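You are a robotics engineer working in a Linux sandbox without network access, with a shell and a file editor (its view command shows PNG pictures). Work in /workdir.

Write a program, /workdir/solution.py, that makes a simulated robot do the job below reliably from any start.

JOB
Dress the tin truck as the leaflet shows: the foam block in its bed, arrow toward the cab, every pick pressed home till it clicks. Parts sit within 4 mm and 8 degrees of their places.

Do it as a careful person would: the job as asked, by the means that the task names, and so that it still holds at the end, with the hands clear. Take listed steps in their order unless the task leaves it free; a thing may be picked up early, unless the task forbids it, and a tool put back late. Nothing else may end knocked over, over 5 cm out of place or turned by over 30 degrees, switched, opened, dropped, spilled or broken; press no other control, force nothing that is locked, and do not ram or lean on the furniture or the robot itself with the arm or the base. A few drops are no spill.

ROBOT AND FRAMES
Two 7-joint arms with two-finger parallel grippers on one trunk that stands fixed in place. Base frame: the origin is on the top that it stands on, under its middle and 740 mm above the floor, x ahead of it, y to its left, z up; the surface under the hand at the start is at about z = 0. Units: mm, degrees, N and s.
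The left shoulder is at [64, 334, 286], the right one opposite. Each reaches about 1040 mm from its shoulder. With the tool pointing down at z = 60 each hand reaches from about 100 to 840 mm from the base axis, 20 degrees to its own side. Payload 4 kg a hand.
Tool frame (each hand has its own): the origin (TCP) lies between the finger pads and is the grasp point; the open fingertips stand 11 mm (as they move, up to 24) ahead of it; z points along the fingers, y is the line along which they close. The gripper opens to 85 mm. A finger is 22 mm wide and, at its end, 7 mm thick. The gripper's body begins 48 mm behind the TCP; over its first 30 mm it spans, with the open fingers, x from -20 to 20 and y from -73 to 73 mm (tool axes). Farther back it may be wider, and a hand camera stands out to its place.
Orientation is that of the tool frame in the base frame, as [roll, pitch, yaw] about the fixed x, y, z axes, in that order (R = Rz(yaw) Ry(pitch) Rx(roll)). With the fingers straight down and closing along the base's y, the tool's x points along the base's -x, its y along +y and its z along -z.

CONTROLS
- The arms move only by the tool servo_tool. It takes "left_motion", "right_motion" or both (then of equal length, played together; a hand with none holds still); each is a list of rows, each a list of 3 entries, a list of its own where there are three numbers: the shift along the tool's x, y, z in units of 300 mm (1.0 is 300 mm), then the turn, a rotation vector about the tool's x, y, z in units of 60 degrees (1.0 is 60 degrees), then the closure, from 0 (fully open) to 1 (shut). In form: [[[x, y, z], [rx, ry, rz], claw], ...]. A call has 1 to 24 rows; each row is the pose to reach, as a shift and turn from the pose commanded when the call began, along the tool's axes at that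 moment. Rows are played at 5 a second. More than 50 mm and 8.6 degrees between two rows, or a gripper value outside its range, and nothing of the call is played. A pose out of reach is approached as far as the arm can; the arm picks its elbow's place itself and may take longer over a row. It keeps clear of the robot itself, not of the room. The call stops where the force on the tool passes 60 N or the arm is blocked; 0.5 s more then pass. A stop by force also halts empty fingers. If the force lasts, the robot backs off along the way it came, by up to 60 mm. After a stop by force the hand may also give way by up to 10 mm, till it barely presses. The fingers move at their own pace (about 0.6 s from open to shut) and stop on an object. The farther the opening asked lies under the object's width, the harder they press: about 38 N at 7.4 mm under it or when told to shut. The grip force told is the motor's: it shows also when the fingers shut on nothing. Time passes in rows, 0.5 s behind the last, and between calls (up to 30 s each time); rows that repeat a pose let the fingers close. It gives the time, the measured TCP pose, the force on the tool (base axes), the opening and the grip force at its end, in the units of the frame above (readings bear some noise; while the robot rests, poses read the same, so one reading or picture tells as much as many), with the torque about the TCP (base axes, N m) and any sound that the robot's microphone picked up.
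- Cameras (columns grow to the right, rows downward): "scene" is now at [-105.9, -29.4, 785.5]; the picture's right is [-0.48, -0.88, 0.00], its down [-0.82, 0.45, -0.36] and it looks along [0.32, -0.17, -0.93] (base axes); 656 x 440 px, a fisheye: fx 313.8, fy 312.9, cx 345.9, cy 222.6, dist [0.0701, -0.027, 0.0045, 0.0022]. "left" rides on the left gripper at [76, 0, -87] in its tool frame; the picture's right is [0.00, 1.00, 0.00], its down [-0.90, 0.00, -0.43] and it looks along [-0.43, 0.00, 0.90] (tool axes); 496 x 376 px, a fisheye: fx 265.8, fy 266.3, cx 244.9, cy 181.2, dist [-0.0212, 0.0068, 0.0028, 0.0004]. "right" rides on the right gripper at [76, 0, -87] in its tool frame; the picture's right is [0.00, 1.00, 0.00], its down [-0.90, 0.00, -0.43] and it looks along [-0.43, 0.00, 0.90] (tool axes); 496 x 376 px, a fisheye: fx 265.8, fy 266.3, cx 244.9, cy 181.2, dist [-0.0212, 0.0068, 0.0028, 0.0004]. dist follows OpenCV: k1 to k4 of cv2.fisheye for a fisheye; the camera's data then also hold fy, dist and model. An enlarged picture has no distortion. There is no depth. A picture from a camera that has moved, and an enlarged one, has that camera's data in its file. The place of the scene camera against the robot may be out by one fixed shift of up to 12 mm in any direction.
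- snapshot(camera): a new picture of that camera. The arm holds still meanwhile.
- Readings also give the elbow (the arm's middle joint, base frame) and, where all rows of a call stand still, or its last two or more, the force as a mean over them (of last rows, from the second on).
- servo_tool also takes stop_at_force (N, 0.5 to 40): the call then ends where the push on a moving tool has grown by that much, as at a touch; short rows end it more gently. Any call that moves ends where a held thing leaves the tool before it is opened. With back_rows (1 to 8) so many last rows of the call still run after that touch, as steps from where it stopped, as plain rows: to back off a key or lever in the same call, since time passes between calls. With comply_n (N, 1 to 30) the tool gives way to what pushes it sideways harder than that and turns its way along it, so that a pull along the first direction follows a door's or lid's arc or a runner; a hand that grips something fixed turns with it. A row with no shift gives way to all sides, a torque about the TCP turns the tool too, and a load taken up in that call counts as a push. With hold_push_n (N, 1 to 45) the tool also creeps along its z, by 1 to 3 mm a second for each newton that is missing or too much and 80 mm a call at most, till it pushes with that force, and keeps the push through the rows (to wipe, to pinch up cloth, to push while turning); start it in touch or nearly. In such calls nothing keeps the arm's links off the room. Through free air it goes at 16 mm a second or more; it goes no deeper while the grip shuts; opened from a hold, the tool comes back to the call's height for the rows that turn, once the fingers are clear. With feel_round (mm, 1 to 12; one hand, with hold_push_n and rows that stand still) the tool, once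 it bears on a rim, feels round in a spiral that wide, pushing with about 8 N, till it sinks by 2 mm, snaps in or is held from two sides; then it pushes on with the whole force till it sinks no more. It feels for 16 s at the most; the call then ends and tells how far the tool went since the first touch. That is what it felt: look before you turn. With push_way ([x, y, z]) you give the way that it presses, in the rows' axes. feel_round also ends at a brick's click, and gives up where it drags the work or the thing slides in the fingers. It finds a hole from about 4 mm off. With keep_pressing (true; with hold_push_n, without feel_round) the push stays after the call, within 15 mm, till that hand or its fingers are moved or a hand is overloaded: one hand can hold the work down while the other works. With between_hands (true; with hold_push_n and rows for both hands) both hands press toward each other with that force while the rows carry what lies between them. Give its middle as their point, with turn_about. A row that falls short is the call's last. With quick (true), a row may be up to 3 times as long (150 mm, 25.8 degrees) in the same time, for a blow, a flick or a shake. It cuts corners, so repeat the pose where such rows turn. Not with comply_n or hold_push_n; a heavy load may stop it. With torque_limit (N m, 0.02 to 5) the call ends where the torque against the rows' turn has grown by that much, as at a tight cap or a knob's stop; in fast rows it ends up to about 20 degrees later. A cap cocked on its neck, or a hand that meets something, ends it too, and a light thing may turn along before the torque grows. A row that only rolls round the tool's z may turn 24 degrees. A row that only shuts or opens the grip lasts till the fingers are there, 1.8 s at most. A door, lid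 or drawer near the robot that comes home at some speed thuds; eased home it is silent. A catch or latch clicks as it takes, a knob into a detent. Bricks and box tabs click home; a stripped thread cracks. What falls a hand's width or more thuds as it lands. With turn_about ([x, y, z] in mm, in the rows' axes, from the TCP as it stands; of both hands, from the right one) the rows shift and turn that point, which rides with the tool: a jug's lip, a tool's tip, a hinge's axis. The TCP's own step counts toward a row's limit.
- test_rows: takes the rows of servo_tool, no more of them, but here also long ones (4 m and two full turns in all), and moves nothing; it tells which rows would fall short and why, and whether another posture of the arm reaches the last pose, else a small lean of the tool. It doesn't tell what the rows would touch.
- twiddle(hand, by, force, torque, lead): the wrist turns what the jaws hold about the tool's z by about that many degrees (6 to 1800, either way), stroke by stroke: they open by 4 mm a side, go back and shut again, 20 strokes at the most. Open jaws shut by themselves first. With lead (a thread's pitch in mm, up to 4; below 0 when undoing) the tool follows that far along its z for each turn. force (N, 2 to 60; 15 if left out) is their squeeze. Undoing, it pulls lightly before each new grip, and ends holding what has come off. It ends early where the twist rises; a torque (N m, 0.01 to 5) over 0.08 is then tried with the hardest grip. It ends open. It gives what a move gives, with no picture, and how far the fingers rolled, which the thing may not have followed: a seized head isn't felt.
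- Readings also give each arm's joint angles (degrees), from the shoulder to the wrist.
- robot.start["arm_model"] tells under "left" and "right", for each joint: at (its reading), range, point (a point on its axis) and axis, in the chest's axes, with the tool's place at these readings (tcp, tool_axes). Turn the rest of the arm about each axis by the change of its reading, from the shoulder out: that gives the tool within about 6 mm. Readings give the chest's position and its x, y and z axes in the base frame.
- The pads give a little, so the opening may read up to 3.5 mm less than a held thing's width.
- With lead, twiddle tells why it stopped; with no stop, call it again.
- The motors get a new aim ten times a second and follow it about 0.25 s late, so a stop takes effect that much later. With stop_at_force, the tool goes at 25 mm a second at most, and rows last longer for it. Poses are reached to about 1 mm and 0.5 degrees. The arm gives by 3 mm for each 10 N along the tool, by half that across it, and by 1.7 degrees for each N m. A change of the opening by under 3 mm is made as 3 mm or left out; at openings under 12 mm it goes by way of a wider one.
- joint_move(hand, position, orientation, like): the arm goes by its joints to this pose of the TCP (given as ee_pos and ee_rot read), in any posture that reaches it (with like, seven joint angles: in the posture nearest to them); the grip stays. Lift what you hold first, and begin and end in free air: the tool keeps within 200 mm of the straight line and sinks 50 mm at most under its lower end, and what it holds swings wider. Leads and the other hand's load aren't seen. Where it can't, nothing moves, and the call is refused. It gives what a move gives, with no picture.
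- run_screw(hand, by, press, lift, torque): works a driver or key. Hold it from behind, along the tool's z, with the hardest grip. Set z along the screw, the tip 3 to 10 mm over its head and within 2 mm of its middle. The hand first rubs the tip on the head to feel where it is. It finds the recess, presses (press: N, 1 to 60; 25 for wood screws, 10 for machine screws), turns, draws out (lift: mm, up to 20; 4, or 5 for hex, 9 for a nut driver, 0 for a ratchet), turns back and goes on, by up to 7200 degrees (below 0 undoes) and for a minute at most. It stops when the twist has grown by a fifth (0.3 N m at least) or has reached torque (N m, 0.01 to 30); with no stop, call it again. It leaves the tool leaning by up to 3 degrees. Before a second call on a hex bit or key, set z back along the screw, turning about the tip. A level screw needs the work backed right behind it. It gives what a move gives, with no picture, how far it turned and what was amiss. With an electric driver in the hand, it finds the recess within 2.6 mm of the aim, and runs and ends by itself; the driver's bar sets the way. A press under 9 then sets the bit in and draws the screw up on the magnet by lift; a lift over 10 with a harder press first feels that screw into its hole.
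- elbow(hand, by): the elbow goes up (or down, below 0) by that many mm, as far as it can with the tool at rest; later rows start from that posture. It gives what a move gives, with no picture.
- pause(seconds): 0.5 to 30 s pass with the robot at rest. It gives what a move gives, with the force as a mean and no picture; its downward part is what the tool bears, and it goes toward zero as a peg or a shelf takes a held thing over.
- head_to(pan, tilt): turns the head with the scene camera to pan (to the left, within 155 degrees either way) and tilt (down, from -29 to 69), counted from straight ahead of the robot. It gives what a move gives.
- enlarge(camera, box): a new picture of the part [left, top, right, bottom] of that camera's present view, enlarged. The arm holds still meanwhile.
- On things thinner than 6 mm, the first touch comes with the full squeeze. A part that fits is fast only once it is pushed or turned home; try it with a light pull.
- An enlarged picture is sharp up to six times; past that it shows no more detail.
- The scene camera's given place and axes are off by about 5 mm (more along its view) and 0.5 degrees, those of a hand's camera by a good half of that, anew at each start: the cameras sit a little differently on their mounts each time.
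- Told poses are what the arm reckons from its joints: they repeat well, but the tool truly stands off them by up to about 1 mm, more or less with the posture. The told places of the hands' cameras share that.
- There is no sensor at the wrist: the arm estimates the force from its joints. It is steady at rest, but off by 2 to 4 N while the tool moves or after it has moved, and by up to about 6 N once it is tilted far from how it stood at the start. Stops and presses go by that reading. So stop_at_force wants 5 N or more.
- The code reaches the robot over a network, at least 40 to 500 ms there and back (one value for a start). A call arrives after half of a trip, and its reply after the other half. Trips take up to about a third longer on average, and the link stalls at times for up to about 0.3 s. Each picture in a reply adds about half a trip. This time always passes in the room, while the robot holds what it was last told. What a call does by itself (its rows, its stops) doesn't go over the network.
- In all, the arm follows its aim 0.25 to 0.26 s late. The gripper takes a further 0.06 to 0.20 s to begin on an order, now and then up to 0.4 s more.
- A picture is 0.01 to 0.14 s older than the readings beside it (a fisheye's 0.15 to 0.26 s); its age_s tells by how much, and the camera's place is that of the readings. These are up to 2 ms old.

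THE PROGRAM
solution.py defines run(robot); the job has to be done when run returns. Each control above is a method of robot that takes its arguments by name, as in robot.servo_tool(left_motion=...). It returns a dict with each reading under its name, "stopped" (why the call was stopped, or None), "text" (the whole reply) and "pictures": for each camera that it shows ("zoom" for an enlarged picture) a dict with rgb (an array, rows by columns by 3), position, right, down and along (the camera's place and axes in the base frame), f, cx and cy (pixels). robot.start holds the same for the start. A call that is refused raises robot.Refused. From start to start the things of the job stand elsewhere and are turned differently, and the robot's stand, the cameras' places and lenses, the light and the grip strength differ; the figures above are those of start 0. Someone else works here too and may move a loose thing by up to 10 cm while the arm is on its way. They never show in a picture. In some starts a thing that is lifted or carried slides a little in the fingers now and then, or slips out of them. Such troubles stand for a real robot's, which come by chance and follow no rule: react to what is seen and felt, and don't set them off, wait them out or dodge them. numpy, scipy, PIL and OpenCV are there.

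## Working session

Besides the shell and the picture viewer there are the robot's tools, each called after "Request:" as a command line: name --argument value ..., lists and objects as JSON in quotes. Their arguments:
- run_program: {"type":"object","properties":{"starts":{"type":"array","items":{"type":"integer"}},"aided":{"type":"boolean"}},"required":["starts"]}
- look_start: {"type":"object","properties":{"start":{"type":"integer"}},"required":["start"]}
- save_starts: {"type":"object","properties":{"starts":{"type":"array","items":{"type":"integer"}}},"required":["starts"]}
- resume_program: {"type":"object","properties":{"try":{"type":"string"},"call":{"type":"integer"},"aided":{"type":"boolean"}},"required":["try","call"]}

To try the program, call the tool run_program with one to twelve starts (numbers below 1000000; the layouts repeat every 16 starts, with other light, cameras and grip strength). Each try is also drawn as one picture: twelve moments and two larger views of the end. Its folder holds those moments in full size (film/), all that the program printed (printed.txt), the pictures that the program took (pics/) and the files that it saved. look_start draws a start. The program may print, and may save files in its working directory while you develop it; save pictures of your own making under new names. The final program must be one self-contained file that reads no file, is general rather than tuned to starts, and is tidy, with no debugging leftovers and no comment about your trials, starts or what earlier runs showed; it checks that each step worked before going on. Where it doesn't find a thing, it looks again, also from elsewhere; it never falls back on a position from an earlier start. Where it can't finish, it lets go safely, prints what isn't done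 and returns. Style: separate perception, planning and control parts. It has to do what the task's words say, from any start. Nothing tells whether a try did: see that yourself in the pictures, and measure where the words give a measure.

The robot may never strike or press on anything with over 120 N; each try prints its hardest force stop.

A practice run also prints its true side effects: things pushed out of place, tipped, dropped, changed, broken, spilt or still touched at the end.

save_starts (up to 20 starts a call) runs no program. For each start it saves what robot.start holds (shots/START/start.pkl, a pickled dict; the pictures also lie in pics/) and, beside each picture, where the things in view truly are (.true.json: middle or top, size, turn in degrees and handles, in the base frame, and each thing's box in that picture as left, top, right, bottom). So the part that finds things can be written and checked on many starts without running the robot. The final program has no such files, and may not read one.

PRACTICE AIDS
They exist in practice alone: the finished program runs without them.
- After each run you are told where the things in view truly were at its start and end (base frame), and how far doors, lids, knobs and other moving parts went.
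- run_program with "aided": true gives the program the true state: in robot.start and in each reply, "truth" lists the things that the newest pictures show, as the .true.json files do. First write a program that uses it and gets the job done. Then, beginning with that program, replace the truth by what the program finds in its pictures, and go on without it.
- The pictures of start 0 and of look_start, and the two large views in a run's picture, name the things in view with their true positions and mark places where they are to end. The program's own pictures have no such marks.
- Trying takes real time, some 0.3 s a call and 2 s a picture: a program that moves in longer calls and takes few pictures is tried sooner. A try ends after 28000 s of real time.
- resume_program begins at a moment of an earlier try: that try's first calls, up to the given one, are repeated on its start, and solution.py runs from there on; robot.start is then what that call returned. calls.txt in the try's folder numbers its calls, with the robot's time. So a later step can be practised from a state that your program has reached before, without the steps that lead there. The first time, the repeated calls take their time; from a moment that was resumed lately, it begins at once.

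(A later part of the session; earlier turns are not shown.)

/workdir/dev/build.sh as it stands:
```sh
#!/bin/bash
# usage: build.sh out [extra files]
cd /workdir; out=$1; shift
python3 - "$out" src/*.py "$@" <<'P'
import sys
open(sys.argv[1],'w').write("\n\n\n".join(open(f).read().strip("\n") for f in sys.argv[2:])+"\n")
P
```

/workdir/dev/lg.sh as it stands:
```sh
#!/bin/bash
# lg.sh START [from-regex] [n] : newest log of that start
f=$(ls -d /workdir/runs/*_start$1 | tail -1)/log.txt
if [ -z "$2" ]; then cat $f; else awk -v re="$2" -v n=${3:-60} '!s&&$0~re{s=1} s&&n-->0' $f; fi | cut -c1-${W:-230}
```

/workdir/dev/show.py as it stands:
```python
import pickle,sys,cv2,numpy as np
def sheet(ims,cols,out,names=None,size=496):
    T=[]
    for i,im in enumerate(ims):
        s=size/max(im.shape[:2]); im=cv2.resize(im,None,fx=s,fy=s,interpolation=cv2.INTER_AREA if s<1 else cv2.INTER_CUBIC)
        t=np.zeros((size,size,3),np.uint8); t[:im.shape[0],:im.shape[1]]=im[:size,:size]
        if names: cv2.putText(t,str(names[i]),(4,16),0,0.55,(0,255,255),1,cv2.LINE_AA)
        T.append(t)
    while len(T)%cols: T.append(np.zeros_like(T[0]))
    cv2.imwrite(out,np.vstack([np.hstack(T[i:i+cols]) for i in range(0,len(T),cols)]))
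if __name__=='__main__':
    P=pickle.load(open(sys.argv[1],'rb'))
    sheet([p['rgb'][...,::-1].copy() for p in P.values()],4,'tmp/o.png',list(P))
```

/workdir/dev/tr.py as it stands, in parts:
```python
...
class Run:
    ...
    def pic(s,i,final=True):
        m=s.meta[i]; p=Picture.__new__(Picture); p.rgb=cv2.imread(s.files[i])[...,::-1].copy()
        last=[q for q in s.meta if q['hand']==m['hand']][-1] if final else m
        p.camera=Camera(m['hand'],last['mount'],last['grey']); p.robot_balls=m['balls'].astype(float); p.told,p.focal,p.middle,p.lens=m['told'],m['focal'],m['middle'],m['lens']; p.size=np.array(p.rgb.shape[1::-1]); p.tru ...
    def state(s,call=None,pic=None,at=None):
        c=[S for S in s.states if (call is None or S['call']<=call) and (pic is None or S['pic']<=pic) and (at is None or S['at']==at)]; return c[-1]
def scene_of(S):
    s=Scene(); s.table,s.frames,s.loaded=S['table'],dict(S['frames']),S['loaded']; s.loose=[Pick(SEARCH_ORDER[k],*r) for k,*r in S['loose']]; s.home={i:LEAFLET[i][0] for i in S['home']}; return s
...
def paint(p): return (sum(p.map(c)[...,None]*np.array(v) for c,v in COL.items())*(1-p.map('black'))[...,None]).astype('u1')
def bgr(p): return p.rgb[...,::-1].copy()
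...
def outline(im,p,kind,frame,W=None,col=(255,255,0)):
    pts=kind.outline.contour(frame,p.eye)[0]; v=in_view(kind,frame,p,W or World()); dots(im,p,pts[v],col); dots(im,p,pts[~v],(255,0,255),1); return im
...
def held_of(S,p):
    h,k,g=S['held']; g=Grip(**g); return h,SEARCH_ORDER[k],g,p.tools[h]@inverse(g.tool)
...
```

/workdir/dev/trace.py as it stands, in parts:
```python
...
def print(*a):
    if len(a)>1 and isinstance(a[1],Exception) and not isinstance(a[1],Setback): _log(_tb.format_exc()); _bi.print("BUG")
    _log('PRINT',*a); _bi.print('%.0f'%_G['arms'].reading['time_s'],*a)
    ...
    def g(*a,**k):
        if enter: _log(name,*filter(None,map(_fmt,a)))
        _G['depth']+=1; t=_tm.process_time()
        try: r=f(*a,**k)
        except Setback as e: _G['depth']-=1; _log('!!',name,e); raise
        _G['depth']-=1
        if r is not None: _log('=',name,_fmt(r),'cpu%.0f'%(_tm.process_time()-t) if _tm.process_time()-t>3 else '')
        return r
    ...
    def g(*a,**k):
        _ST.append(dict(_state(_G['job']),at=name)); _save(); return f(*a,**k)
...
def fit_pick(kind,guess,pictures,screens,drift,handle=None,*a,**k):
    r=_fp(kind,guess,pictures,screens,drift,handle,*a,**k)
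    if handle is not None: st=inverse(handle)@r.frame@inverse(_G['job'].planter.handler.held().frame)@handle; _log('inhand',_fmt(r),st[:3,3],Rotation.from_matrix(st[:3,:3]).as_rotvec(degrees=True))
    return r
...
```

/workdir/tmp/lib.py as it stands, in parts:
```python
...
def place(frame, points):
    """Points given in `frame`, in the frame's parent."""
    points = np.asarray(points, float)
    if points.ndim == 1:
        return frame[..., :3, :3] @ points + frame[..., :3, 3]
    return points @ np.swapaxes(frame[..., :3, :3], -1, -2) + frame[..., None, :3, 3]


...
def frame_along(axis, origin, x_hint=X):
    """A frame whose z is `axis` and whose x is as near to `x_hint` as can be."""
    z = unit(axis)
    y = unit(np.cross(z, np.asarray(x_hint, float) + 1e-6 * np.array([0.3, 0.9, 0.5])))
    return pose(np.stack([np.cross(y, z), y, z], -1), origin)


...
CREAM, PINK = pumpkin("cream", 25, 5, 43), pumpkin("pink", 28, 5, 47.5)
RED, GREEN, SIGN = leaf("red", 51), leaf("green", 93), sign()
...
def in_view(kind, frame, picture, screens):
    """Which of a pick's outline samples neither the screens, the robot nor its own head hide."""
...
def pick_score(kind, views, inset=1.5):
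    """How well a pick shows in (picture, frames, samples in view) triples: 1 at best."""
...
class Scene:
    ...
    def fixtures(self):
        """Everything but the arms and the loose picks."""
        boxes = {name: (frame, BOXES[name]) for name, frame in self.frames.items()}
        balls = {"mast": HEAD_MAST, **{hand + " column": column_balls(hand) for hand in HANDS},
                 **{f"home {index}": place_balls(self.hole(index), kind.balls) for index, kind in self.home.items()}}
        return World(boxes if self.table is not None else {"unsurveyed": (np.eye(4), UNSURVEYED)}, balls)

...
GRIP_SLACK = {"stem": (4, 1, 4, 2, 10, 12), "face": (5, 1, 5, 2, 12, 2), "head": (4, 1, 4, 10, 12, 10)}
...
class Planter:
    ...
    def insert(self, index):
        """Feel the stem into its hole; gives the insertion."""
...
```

```bash
cd /workdir && cat > tmp/v.py <<'E'
import sys; sys.path.insert(0,"/workdir/dev")
from tr import *
R=Run(46); S=R.state(pic=159,at='aim_again'); sc=scene_of(S); pk=[p for p in sc.loose if p.kind is SIGN][0]
ims=[]
for i in (157,158,159):
    p=R.pic(i); ims.append(outline(bgr(p),p,SIGN,pk.frame,sc.fixtures()))
P=[R.pic(i) for i in (157,158,159)]
fit=fit_pick(SIGN,pk.frame,P,sc.fixtures(),[1.5,1.5,.3],reaches=(4,2,1.5,1)); p=P[2]
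print(fit.score,fit.head-pk.head,pick_score(SIGN,[(p,fit.frame,in_view(SIGN,fit.frame,p,sc.fixtures()))]))
ims+= [paint(p),bgr(R.pic(182)),bgr(R.pic(183))]
sheet(ims,3,'/workdir/tmp/a.png',size=500)
E
export OMP_NUM_THREADS=1; python tmp/v.py; cat src/40_picture.py
```

```text
0.5592016928970146 [-0.4 -0.7 -0.2] 0.11170365312910535
# =============================================================================
# Perception: pictures
# =============================================================================

# Each colour is a stretch in the plane (log red/green, log green/blue), counted from the table's grey.
PALETTE = {
    "grey": [(-0.08, -0.1), (0.0, 0.02)], "tin": [(0.0, 0.07), (0.02, 0.1)], "cream": [(0.02, 0.16), (0.06, 0.26)],
    "wood": [(0.14, 0.27), (0.23, 0.43)], "orange": [(0.31, 0.45), (0.6, 0.85)], "yellow": [(0.1, 0.72), (0.25, 1.6)],
    "red": [(0.42, 0.27), (1.1, 0.36)], "pink": [(0.42, -0.01), (0.7, -0.04)], "purple": [(0.2, -0.26), (0.55, -0.7)],
    "stem": [(-0.07, 0.31), (-0.13, 0.6)], "foam": [(-0.16, 0.27), (-0.18, 0.36)]}
CHROMA_LOW, CHROMA_STEP, CHROMA_CELLS = -0.9, 0.0125, 208


@functools.lru_cache(maxsize=None)
def colour_table():
    """For each colour, how surely each cell of the chroma plane belongs to it."""
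    cells = grid(*[CHROMA_LOW + CHROMA_STEP * (np.arange(CHROMA_CELLS) + 0.5)] * 2)
    distances = []
    for a, b in map(np.array, PALETTE.values()):
        share = np.clip((cells - a) @ (b - a) / np.sum((b - a) ** 2), 0, 1)
        distances.append(np.linalg.norm(cells - a - share[:, None] * (b - a), axis=1))
    likelihood = np.exp((np.min(distances, 0) - distances) / 0.025)
    return dict(zip(PALETTE, (likelihood / likelihood.sum(0)).astype(np.float32)))


@dataclass(eq=False)
class Camera:
    name: str
    mount: np.ndarray = field(default_factory=lambda: np.eye(4))      # its true place, from its told one
    grey: np.ndarray = field(default_factory=lambda: np.zeros(2))     # the chroma that it gives the table


class Picture:
    """A picture with its camera's place and lens, and the robot's parts (as balls) that may hide things in it."""

    def __init__(self, data, camera, robot_balls):
        self.rgb, self.camera, self.robot_balls = np.asarray(data["rgb"]), camera, robot_balls
        axes = Rotation.from_matrix(np.array([data["right"], data["down"], data["along"]], float).T).as_matrix()
        self.told = pose(axes, data["position"])
        self.focal = np.array([data["f"], data.get("fy", data["f"])], float)
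        self.middle = np.array([data["cx"], data["cy"]], float)
        self.lens = np.array(data["dist"]) if data.get("model") == "fisheye" else None
        self.size = np.array(self.rgb.shape[1::-1])

    @property
    def frame(self):
        return self.told @ self.camera.mount

    @property
    def eye(self):
        return self.frame[:3, 3]

    def _lens_factor(self, angle):
        return np.polyval(np.append(self.lens[::-1], 1), angle * angle)

    def project(self, points, frame=None):
        frame = self.frame if frame is None else frame
        local = (points - frame[:3, 3]) @ frame[:3, :3]
        if self.lens is None:
            scale = 1 / np.maximum(local[..., 2], 1e-3)
        else:
            off = np.maximum(np.hypot(local[..., 0], local[..., 1]), 1e-6)
            angle = np.arctan2(off, local[..., 2])
            scale = angle * self._lens_factor(angle) / off
        return local[..., :2] * scale[..., None] * self.focal + self.middle

    def rays(self, pixels):
        flat = (np.asarray(pixels, float) - self.middle) / self.focal
        if self.lens is None:
            depth = np.ones(flat.shape[:-1])
        else:
            angle = off = np.maximum(np.linalg.norm(flat, axis=-1), 1e-6)
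            for _ in range(6):
                angle = off / self._lens_factor(angle)
            depth = off / np.tan(angle)
        return unit(np.concatenate([flat, depth[..., None]], -1)) @ self.frame[:3, :3].T

    def on_level(self, pixels, height):
        """Where the pixels' rays meet a level plane."""
        rays = self.rays(pixels)
        return self.eye + rays * ((height - self.eye[2]) / np.minimum(rays[..., 2:], -1e-3))

    def aim(self, height):
        """Where the middle of the view meets a level plane."""
        ray = self.rays(self.size / (2, 2 if self.lens is None else 3.4))
        return self.eye + ray * (self.eye[2] - height) / max(0.3, -ray[2])

    def holds(self, pixels, border=0):
        return ((pixels >= border) & (pixels <= self.size - 1 - border)).all(-1)

    def pixels_per_mm(self, point):
        return self.focal[0] / np.linalg.norm(point - self.eye)

    def sees(self, point, border=0):
        """Whether a point lies in the picture, above the part that the fingers hide."""
        pixel = self.project(point)
        return self.holds(pixel, border) & ((self.lens is None) | (pixel[..., 1] < FINGER_ROW))

    def logs(self):
        return np.log(cv2.GaussianBlur(self.rgb.astype(np.float32), (0, 0), 0.7) + 6)

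    def chroma(self):
        return -np.diff(self.logs(), axis=-1)

    def cells(self):
        cells = np.clip((self.chroma() - self.camera.grey - CHROMA_LOW) / CHROMA_STEP, 0, CHROMA_CELLS - 1)
        return (cells.astype(int) @ (CHROMA_CELLS, 1)).astype(np.uint16)

    def map(self, colour, blur=0.0):
        """How surely each pixel has the colour; "light" is the log brightness against the table's."""
        return colour_map(self, colour, round(blur))

    def read(self, colours, points, blur=0.0):
        """Map values at points (..., sample, k, 3) with one colour for each sample; nan outside the picture."""
        pixels, values = self.project(points), np.empty(points.shape[:-1], np.float32)
        for colour in set(colours):
            some = np.asarray(colours) == colour
            values[..., some, :] = look_up(self.map(colour, blur), pixels[..., some, :, :])
        return values


@functools.lru_cache(maxsize=130)
def colour_map(picture, colour, blur):
    if blur:
        values = cv2.GaussianBlur(picture.map(colour), (0, 0), blur)
    elif colour == "light":
        light = picture.logs().mean(-1)
        table = light[picture.map("grey") > 0.5]
        values = light - np.percentile(table if table.size > light.size / 8 else light, 60)
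    elif colour == "black":
        values = picture.map("grey+tin+cream") * np.clip((-0.28 - picture.map("light")) / 0.25, 0, 1)
    elif colour == "white":
        values = picture.map("tin+tin+cream") / 2 * np.clip((picture.map("light") + 0.4) / 0.4, 0, 1)
    elif colour == "dowel":    # brown, and thin or darker than the wood round it
        brown, window = picture.map("wood+orange"), np.ones((41, 41), np.uint8)
        darker = np.clip((cv2.morphologyEx(picture.map("light"), cv2.MORPH_BLACKHAT, window) - 0.12) / 0.25, 0, 1)
        values = np.maximum(cv2.morphologyEx(brown, cv2.MORPH_TOPHAT, window), brown * darker)
    else:
        values = sum(colour_table()[part] for part in colour.split("+"))[picture.cells]
    return values.astype(np.float32)


def look_up(image, pixels):
    flat = np.clip(pixels.reshape(-1, 2), -9, 9999).astype(np.float32)
    padded = np.resize(flat, (-(-len(flat) // 512), 512, 2))
    values = cv2.remap(image, padded, None, cv2.INTER_LINEAR, borderValue=np.nan)
    return values.ravel()[:len(flat)].reshape(pixels.shape[:-1])


def table_grey(pictures):
    """The commonest chroma on the table."""
    found = []
    for picture in pictures:
        pixels = grid(*(range(0, size, 6) for size in picture.size))
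        x, y, _ = picture.on_level(pixels, 0).T
        inside = pixels[(x > 80) & (x < 520) & (y > -850) & (y < 350)].astype(int)
        found.append(cv2.blur(picture.chroma(), (5, 5))[inside[:, 1], inside[:, 0]])
    counts, *edges = np.histogram2d(*np.vstack(found).T, bins=[np.arange(-0.4, 0.5, 0.01)] * 2)
    peak = np.unravel_index(cv2.GaussianBlur(counts, (0, 0), 1.5).argmax(), counts.shape)
    return np.array([edge[index] + 0.005 for edge, index in zip(edges, peak)])
```

View /workdir/tmp/a.png

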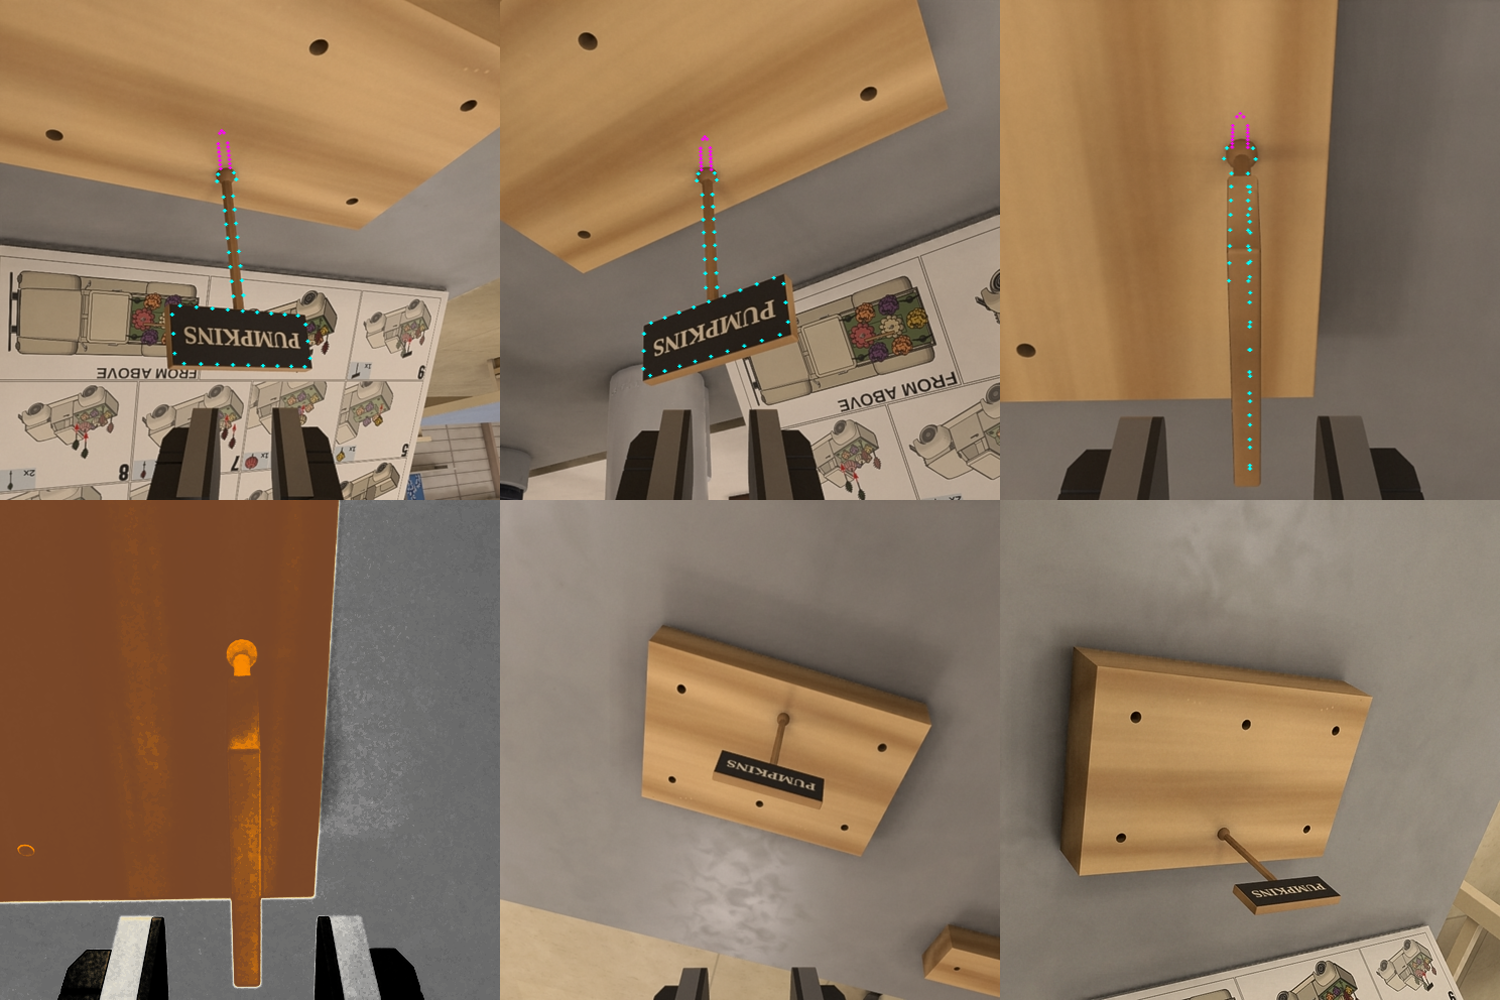

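```bash
cd /workdir && W=190 dev/lg.sh 46 '1218.1.*plant 9' 62 | grep -v truth | cut -c8-
```

```text
#556 p142 plant 9
#556 p142  examine <green leaf [ 218. -640.    1.] ax[-18 -98  -3] s0.68 sp3.2 err[ 0.7 -1.4 -5.1] dt1(t91) dyaw0>
#560 p144  = examine (<green leaf [ 217. -640.    8.] ax[-19 -98  -3] s0.84 sp1.2 err[ 0.5 -1.   2. ] dt1(t91) dyaw0>,()) 
#560 p144  = best_taking <right <stem z66 lean-90 bite6.1 op22> c0.3 dep[0. 0. 0.]> 
#560 p144  take <green leaf [ 217. -640.    8.] ax[-19 -98  -3] s0.84 sp1.2 err[ 0.5 -1.   2. ] dt1(t91) dyaw0> <right <stem z66 lean-90 bite6.1 op22> c0.3 dep[0. 0. 0.]> ()
#561 p144     . r [ 218.2 -649.3  142.2] F [ 0.8 -0.9 -0.4] gap 22.3 0.1  
#562 p144   aim_again right <green leaf [ 217. -640.    8.] ax[-19 -98  -3] s0.84 sp1.2 err[ 0.5 -1.   2. ] dt1(t91) dyaw0> <stem z66 lean-90 bite6.1 op22> ()
#563 p145   = aim_again [[ 217.6 -641.9   25.7] z[-10   5 -99] x[-19 -98  -3]] 
#564 p145     . r [ 219.8 -642.7   51.1] F [1.  0.  1.2] gap 22.3 0.1  
#565 p145     . r [ 217.8 -642.2   25.7] F [0.6 0.1 1.3] gap 22.3 0.1  
#566 p145     . r [ 218.  -642.1   25.7] F [ 1.3  1.3 -0.4] gap 4.3 33.7  
#567 p145     . r [ 217.8 -641.8   95.7] F [ 0.3  0.8 -0.6] gap 4.3 34.3  
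#567 p145  hand_over <face z136 lean15 bite9.0 op24>
#568 p145     . l [509.9   1.2 113.3] F [-0.9  1.2  3.1] gap 24.0 0.0  
#572 p145   measure
#574 p147    inhand <green leaf [319. -47. 301.] ax[23 83 50] s0.48 sp1.4 err[2.1 1.8 1.6] dt-0(t60) dyaw6> [-2.3  0.9  1.3] [-0.5  0.6  8.3]
#574 p147    inhand <green leaf [319. -46. 301.] ax[21 84 50] s0.49 sp1.3 err[1.6 3.  2.2] dt-0(t60) dyaw-1> [-2.3  0.1  2.6] [ 0.4  0.8 -6.4]
#575 p147     . l [353.6  41.7 354.2] F [-4.2  2.8  1.7] gap 24.0 0.1  
#576 p147     . l [343.   23.1 342.6] F [-3.5  2.2  0.2] gap 24.0 0.1  
#577 p147     . l [343.   23.9 342.4] F [-3.5  3.1  2. ] gap 7.6 37.9  
#578 p147     . r [311.9 -54.7 317.1] F [0.5 0.  2.8] gap 18.0 0.0  
#579 p147  show 9
#579 p147   park right
#584 p148   follow_foam True [-1.5 -1.1 -0. ] -0.3 [ 343.4 -194.6   46.5]
#584 p148   measure
#586 p150    inhand <green leaf [ 417. -213.  294.] ax[ -8   1 100] s0.47 sp1.2 err[-0.8  1.2  1.7] dt-1(t5) dyaw2> [-0.6 -0.1 -0.8] [ 4.4 -0.3  0.1]
#586 p150    inhand <green leaf [ 417. -213.  294.] ax[ -8   1 100] s0.47 sp1.1 err[-0.9  1.3  2.2] dt-1(t5) dyaw2> [-0.6 -0.2 -0.4] [ 4.5 -0.3  0. ]
#586 p150  insert 9
#588 p150     . l [ 389.1 -120.6  322.4] F [-1.   1.5  1.2] gap 7.6 37.7  
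#589 p150     . l [ 390.1 -119.7  315. ] F [-2.1  2.   1.2] gap 7.6 37.8  
#590 p150     . l [ 388.4 -119.9  302.3] F [-0.7 -0.1  0.9] gap 7.6 38.0  
#591 p150     . l [ 388.9 -120.2  289.3] F [0.6 0.3 1.4] gap 7.6 37.3  
#591 p150  = insert <ins yaw-89 short0 c0.2> 
#591 p150  push_home left [[ 389.2 -120.   282.8] z[ -8 -25 -96] x[ -3  97 -25]]
#592 p150     . l [ 389.7 -120.9  285.7] F [-1.8  1.6  8.1] gap 7.6 38.2  
#594 p150     . l [ 389.8 -121.   284.7] F [-1.9  1.1 12.6] gap 7.6 38.1  snap
#595 p150  = push_home True 
#596 p150    . l [ 392.3 -121.1  284.6] F [-2.9  0.5  9. ] gap 7.6 38.4  
#597 p150    . l [ 392.1 -121.1  284.6] F [ 0.5 -0.3  1.6] gap 13.9 0.1  
#598 p150 plant 10
#598 p150  examine <green leaf [ 296. -474.  100.] ax[ -2   0 100] s0.52 sp3.4 err[-0.7  1.4  1.4] dt1(t0) dyaw-11>
#602 p152  = examine (<green leaf [ 297. -475.  102.] ax[ -1   0 100] s0.73 sp1.4 err[-0.1  0.4  3.5] dt0(t0) dyaw3>,()) 
#602 p152  = best_taking <right <face z136 lean15 bite9.0 op24> c0.2 dep[0. 0. 0.]> cpu3
#602 p152  take <green leaf [ 297. -475.  102.] ax[ -1   0 100] s0.73 sp1.4 err[-0.1  0.4  3.5] dt0(t0) dyaw3> <right <face z136 lean15 bite9.0 op24> c0.2 dep[0. 0. 0.]> ()
#603 p152     . r [ 332.5 -525.6  227.3] F [ 0.2 -0.8  2.9] gap 24.0 0.0  
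#605 p152   aim_again right <green leaf [ 297. -475.  102.] ax[ -1   0 100] s0.73 sp1.4 err[-0.1  0.4  3.5] dt0(t0) dyaw3> <face z136 lean15 bite9.0 op24> ()
#606 p153   = aim_again [[ 300.  -474.4  187.8] z[-24  -8 -97] x[ 92  29 -25]] 
#607 p153     . r [ 306.  -472.5  212.3] F [ 2.1 -0.3  1.2] gap 24.0 0.0  
#608 p153     . r [ 301.1 -474.9  187.2] F [3.7 0.3 0.8] gap 24.0 0.0  
#609 p153     . r [ 301.4 -476.   187.5] F [ 4.8 -1.2  0.8] gap 7.9 37.7  
#610 p153     . r [ 300.7 -475.1  257.6] F [ 2.7 -0.7 -0.8] gap 7.6 37.9  
#610 p153  show 10
#610 p153   park left
#613 p153   joint_move right [ 37.   0.  -8. 100.  11.  90.  44.] [ 46.  -0.  -0. 100.  11.  90.  44.] None None
#615 p154   follow_foam True [-2.  -2.3 -0.2] -0.6 [ 345.  -196.9   46.3]
#615 p154   measure
#617 p156    inhand <green leaf [ 275. -187.  271.] ax[10 -9 99] s0.45 sp1.5 err[-0.3  0.8  4.9] dt-0(t8) dyaw-1> [0.5 2.6 0.7] [-5.7  5.2  0.2]
#617 p156    inhand <green leaf [ 275. -188.  268.] ax[10 -9 99] s0.48 sp1.5 err[-0.4 -0.4  2.4] dt-0(t8) dyaw-0> [ 2.   2.3 -1.9] [-5.7  5.5  0.9]
#617 p156  insert 10
#619 p156     . r [ 298.5 -120.8  320. ] F [ 1.3 -1.9 -0.1] gap 7.6 37.5  
```

```bash
cd /workdir && W=190 dev/lg.sh 40 '881.7.*plant 7' 85 | cut -c8-
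```

```text
#415 p95 plant 7
#415 p95  examine <red leaf [ 207. -401.    3.] ax[ 85 -53  -2] s0.76 sp3.9 err[ 1.4 -2.6 -2.6] dt-1(t92) dyaw-0>
#418 p96   park left
#421 p97  = examine (<red leaf [ 205. -399.    8.] ax[ 85 -53  -3] s0.75 sp1.3 err[-0.7 -0.8  2.2] dt-0(t92) dyaw-0>,()) 
#421 p97  = best_taking <right <stem z24 lean-70 bite1.1 op22> c7.2 dep[0. 0. 0.]> 
#421 p97  take <red leaf [ 205. -399.    8.] ax[ 85 -53  -3] s0.75 sp1.3 err[-0.7 -0.8  2.2] dt-0(t92) dyaw-0> <right <stem z24 lean-70 bite1.1 op22> c7.2 dep[0. 0. 0.]> ()
#422 p97     . r [ 380.3 -351.3  185.1] F [-0.8 -0.2 -0.2] gap 22.0 0.1  
#424 p97   aim_again right <red leaf [ 205. -399.    8.] ax[ 85 -53  -3] s0.75 sp1.3 err[-0.7 -0.8  2.2] dt-0(t92) dyaw-0> <stem z24 lean-70 bite1.1 op22> ()
#425 p98   = aim_again [[ 193.5 -397.7   28.3] z[-16  44 -88] x[ 84 -40 -36]] 
#426 p98     . r [ 197.1 -408.5   50.5] F [-0.5 -2.8  0.2] gap 22.0 0.1  
#427 p98     . r [ 194.4 -399.2   29.9] F [2.  0.1 2. ] gap 22.0 0.1 stopped in row 7 (right hand): FORCE 
#428 p98     . r [ 194.4 -399.3   29.9] F [1.7 0.2 1.1] gap 4.0 29.6  
#429 p98     . r [ 194.3 -398.7  100.1] F [ 1.4 -1.5 -0.5] gap 3.6 28.7  
#429 p98  hand_over <face z94 lean30 bite9.0 op24>
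#430 p98     . l [468.8 272.7 419.3] F [ 1.4  0.7 -0.5] gap 22.3 0.1  
#432 p98   joint_move right [ 26.  -2.  -6. 113. -30.  58.  17.] [ 33.  -2.  -0. 113. -29.  57.  16.] None None
#433 p98   measure
#435 p100    inhand <red leaf [299. -11. 309.] ax[75 33 57] s0.49 sp1.4 err[-1.7 -0.4  0.5] dt-1(t56) dyaw12> [-1.3 -0.6 -1.5] [ 1.6  1.2 -0.9]
#435 p100    inhand <red leaf [299. -11. 309.] ax[75 33 57] s0.49 sp1.4 err[-1.7 -0.4  0.4] dt-1(t56) dyaw12> [-1.3 -0.6 -1.6] [ 1.6  1.2 -1. ]
#436 p100     . l [352.   32.1 362.7] F [-3.2 -2.2 -1.2] gap 22.3 0.0  
#437 p100     . l [342.2  15.  347.2] F [-1.9 -1.9 -2.2] gap 22.3 0.3  
#438 p100     . l [343.7  16.8 345.9] F [-1.  -1.  -1.3] gap 6.5 32.4 stopped in row 2 (right hand): the held thing left the tool 
#439 p100     . r [286.1 -31.1 323.9] F [2.3 0.2 0.7] gap 18.0 0.0  
#440 p100  show 7
#440 p100   park right
#445 p101   follow_foam True [ 0.3  2.5 -0.1] 0.0 [ 246.4 -275.3   45.9]
#445 p101   truth [('bare tin ', [245.0, -143.0, 124.0], 90.0, 0), ('floral fo', [246.0, -274.0, 102.0], 90.0, 0)]
#445 p101   measure
#447 p103    inhand <red leaf [ 310. -370.  246.] ax[  4   2 100] s0.35 sp1.9 err[0.3 1.  9.4] dt-2(t5) dyaw-5> [ 3.4  0.8 -1.9] [-2.3 -0.9 -0.4]
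#447 p103    inhand <red leaf [ 310. -371.  243.] ax[  4   0 100] s0.39 sp1.9 err[ 0.1 -0.2  6.3] dt-3(t5) dyaw-4> [ 5.3  0.4 -4.9] [-2.  -0.   0.1]
#447 p103  insert 7
#449 p103     . l [ 289.6 -326.7  281.8] F [-1.6 -0.8 -1.2] gap 6.5 32.2  
#450 p103     . l [ 289.9 -328.6  277. ] F [-0.5 -1.4 -0.5] gap 6.5 32.4  
#451 p103     . l [ 290.2 -328.5  277.1] F [-0.9 -1.9  0.2] gap 6.5 32.7 stopped in row 8 (left hand): FORCE 
#453 p103     . l [ 290.  -325.4  277. ] F [-2.6 -1.1  1.5] gap 6.5 32.2  
#454 p103     . l [ 290.2 -325.5  277.1] F [-1.6  0.1  1.1] gap 6.5 32.8 stopped in row 7 (left hand): FORCE 
#456 p103     . l [ 290.1 -331.3  276.9] F [-2.9  0.7  2.7] gap 6.5 33.0  
#457 p103     . l [ 289.9 -331.2  276.9] F [-1.5 -1.4  1.6] gap 6.5 31.9 stopped in row 7 (left hand): FORCE 
#459 p103     . l [ 286.9 -327.1  277. ] F [-0.5 -2.5  0.2] gap 6.5 32.8  
#460 p103     . l [ 287.3 -327.6  277. ] F [-1.6 -0.9 -0.1] gap 6.5 32.4 stopped in row 6 (left hand): FORCE 
#462 p103     . l [ 292.2 -328.6  276.7] F [-3.2 -0.7  2.2] gap 6.5 32.5  
#463 p103     . l [ 292.7 -328.6  276.5] F [-1.5 -2.3 -1. ] gap 6.5 32.3 stopped in row 9 (left hand): FORCE 
#465 p103  !! insert the red leaf missed its hole
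#465 p103 !! plant the red leaf missed its hole
#465 p103 PRINT setback: the red leaf missed its hole
#465 p103 plant 7
#465 p103  show 7
#468 p104   follow_foam True [-0.7 -3.7  0. ] -0.1 [ 245.7 -279.    45.9]
#468 p104   truth [('bare tin ', [245.0, -147.0, 124.0], 90.0, 0), ('floral fo', [246.0, -278.0, 102.0], 90.0, 0)]
#468 p104   measure
#470 p106    inhand <red leaf [ 333. -318.  303.] ax[  5   2 100] s0.43 sp1.9 err[-0.3  0.4  5.7] dt-2(t5) dyaw-2> [-1.8  1.   0.4] [-2.9 -1.1 -0.3]
#470 p106    inhand <red leaf [ 333. -319.  300.] ax[  5   2 100] s0.48 sp1.2 err[-0.4 -0.8  3.2] dt-2(t5) dyaw-2> [-0.6  0.9 -2.2] [-3.  -1.1 -0.2]
#470 p106  insert 7
#470 p106   park right
#473 p106     . l [ 286.9 -331.9  284.3] F [-0.9 -0.7 -1.5] gap 6.5 32.8  
#474 p106     . l [ 287.9 -333.1  278.8] F [-1.7 -0.3 -1.6] gap 6.5 32.9  
#475 p106     . l [ 287.9 -333.1  277.3] F [-1.  -1.9 -1.7] gap 6.5 32.4 stopped in row 8 (left hand): FORCE 
#477 p106     . l [ 287.1 -329.6  277.3] F [-1.7 -0.2 -0.3] gap 6.5 32.7  
#478 p106     . l [ 287.7 -330.   264.4] F [-0.5  0.1  1.2] gap 6.5 32.7  
#479 p106     . l [ 287.5 -330.   252.1] F [-0.2 -1.2 -1.2] gap 6.5 32.7  
#479 p106  = insert <ins yaw90 short0 c0.7> 
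#479 p106  push_home left [[ 287.5 -329.8  245.4] z[  9 -48 -87] x[  5  88 -48]]
#480 p106     . l [ 287.3 -331.   249.4] F [-2.4  0.2  4.3] gap 6.5 32.5  snap
#481 p106  = push_home True 
#482 p106    . l [ 286.9 -330.3  249.2] F [-0.8 -0.3 -1.7] gap 14.0 0.1  
#483 p106 plant 8
#483 p106  examine <red leaf [377. -55.  26.] ax[-47  72 -50] s0.68 sp3.8 err[ 3.2  3.7 -5.5] dt1(t119) dyaw0>
#489 p108  = examine (<red leaf [373. -59.  36.] ax[-48  74 -48] s0.76 sp1.3 err[-0.5 -0.3  5.1] dt-0(t119) dyaw2>,()) 
#489 p108  = best_taking <left <stem z-20 lean90 bite10.0 op22> c1.2 dep[  4. -20.   2.]> 
#489 p108  take <red leaf [373. -59.  36.] ax[-48  74 -48] s0.76 sp1.3 err[-0.5 -0.3  5.1] dt-0(t119) dyaw2> <left <stem z-20 lean90 bite10.0 op22> c1.2 dep[  4. -20.   2.]> ()
#490 p108     . l [ 328.3 -113.8  269.6] F [2.3 3.1 1.4] gap 22.0 0.1  
#492 p108   aim_again left <red leaf [373. -59.  36.] ax[-48  74 -48] s0.76 sp1.3 err[-0.5 -0.3  5.1] dt-0(t119) dyaw2> <stem z-20 lean90 bite10.0 op22> ()
#493 p109   = aim_again [[405.8 -98.6  72.9] z[-10 -59 -80] x[ 48 -74  48]] 
#494 p109     . l [407.2 -84.   92.6] F [-1.9 -0.9 -0.3] gap 22.0 0.0  
#495 p109     . l [406.1 -98.7  73. ] F [-3.  -0.5 -0.2] gap 22.0 0.0  
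#496 p109     . l [406.3 -98.5  72.9] F [-2.6 -0.6 -0.2] gap 4.7 30.5  
#497 p109     . l [ 410.7 -118.2  144.5] F [-1.9 -1.2 -2.4] gap 4.7 31.3  
#497 p109  hand_over <face z94 lean15 bite9.0 op24>
#498 p109     . r [ 341.6 -732.4  384.8] F [-0.5 -0.8 -1.5] gap 24.1 0.0  
#501 p109   measure
#503 p111    inhand <red leaf [ 348. -122.  301.] ax[-51 -26  82] s0.27 sp1.5 err[-0.5 -0.8  1.2] dt-0(t35) dyaw-7> [-0.7 -0.7  2.3] [-0.6  0.9 -4.4]
#503 p111    inhand <red leaf [ 342. -126.  308.] ax[-53 -36  77] s0.26 sp1.5 err[-5.6 -4.8  8.2] dt5(t35) dyaw-0> [-5.9 -0.2 12.2] [0.  7.4 1.8]
#503 p111   !! measure the red leaf is hard to make out in the hand
#503 p111  !! hand_over the red leaf is hard to make out in the hand
#503 p111 !! plant the red leaf is hard to make out in the hand
```

```bash
cd /workdir && cat >> dev/tr.py <<'E'
def remeasure(R,i):
    """the in-hand measurement whose two pictures end at index i"""
    S=[S for S in R.states if S['at']=='measure' and S['pic']==i-1][-1]; P=[R.pic(i-1),R.pic(i)]; h,kind,g,F=held_of(S,P[0]); sc=scene_of(S); T=P[0].tools[h]
    handle=frame_along(F[:3,2],place(T,g.middle),np.cross(T[:3,1],F[:3,2]))
    return P,kind,F,handle,sc,g
def terr(p,pic):
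    tt=[t for t in pic.truth if p.kind.name in t['name']]
    L={CREAM:77,PINK:82}.get(p.kind,p.kind.top+p.kind.foot); mid=place(p.frame,(L/2-p.kind.foot)*Z)
    t=min(tt,key=lambda t:np.linalg.norm(t['centre']-mid)); return mid-t['centre'],t
E
cat > tmp/v.py <<'E'
import sys; sys.path.insert(0,"/workdir/dev")
from tr import *
ims=[]
for n,i in ((40,103),(40,111),(46,156)):
    R=Run(n); P,kind,F,handle,sc,g=remeasure(R,i)
    f=fit_pick(kind,F,P,sc.fixtures(),(0.2,1.0),handle,GRIP_SLACK[g.part]); print(f.score,terr(f,P[1])[0])
    ims+=[outline(bgr(p),p,kind,f.frame,sc.fixtures()) for p in P]
sheet([ims[k] for k in (0,2,4,1,3,5)],3,'/workdir/tmp/a.png',size=620)
E
export OMP_NUM_THREADS=1; python tmp/v.py
```

```text
0.35211086737430713 [0.3 1.  9.4]
0.2745395685550511 [-0.5 -0.8  1.2]
0.45371227969142275 [-0.3  0.8  4.9]
```

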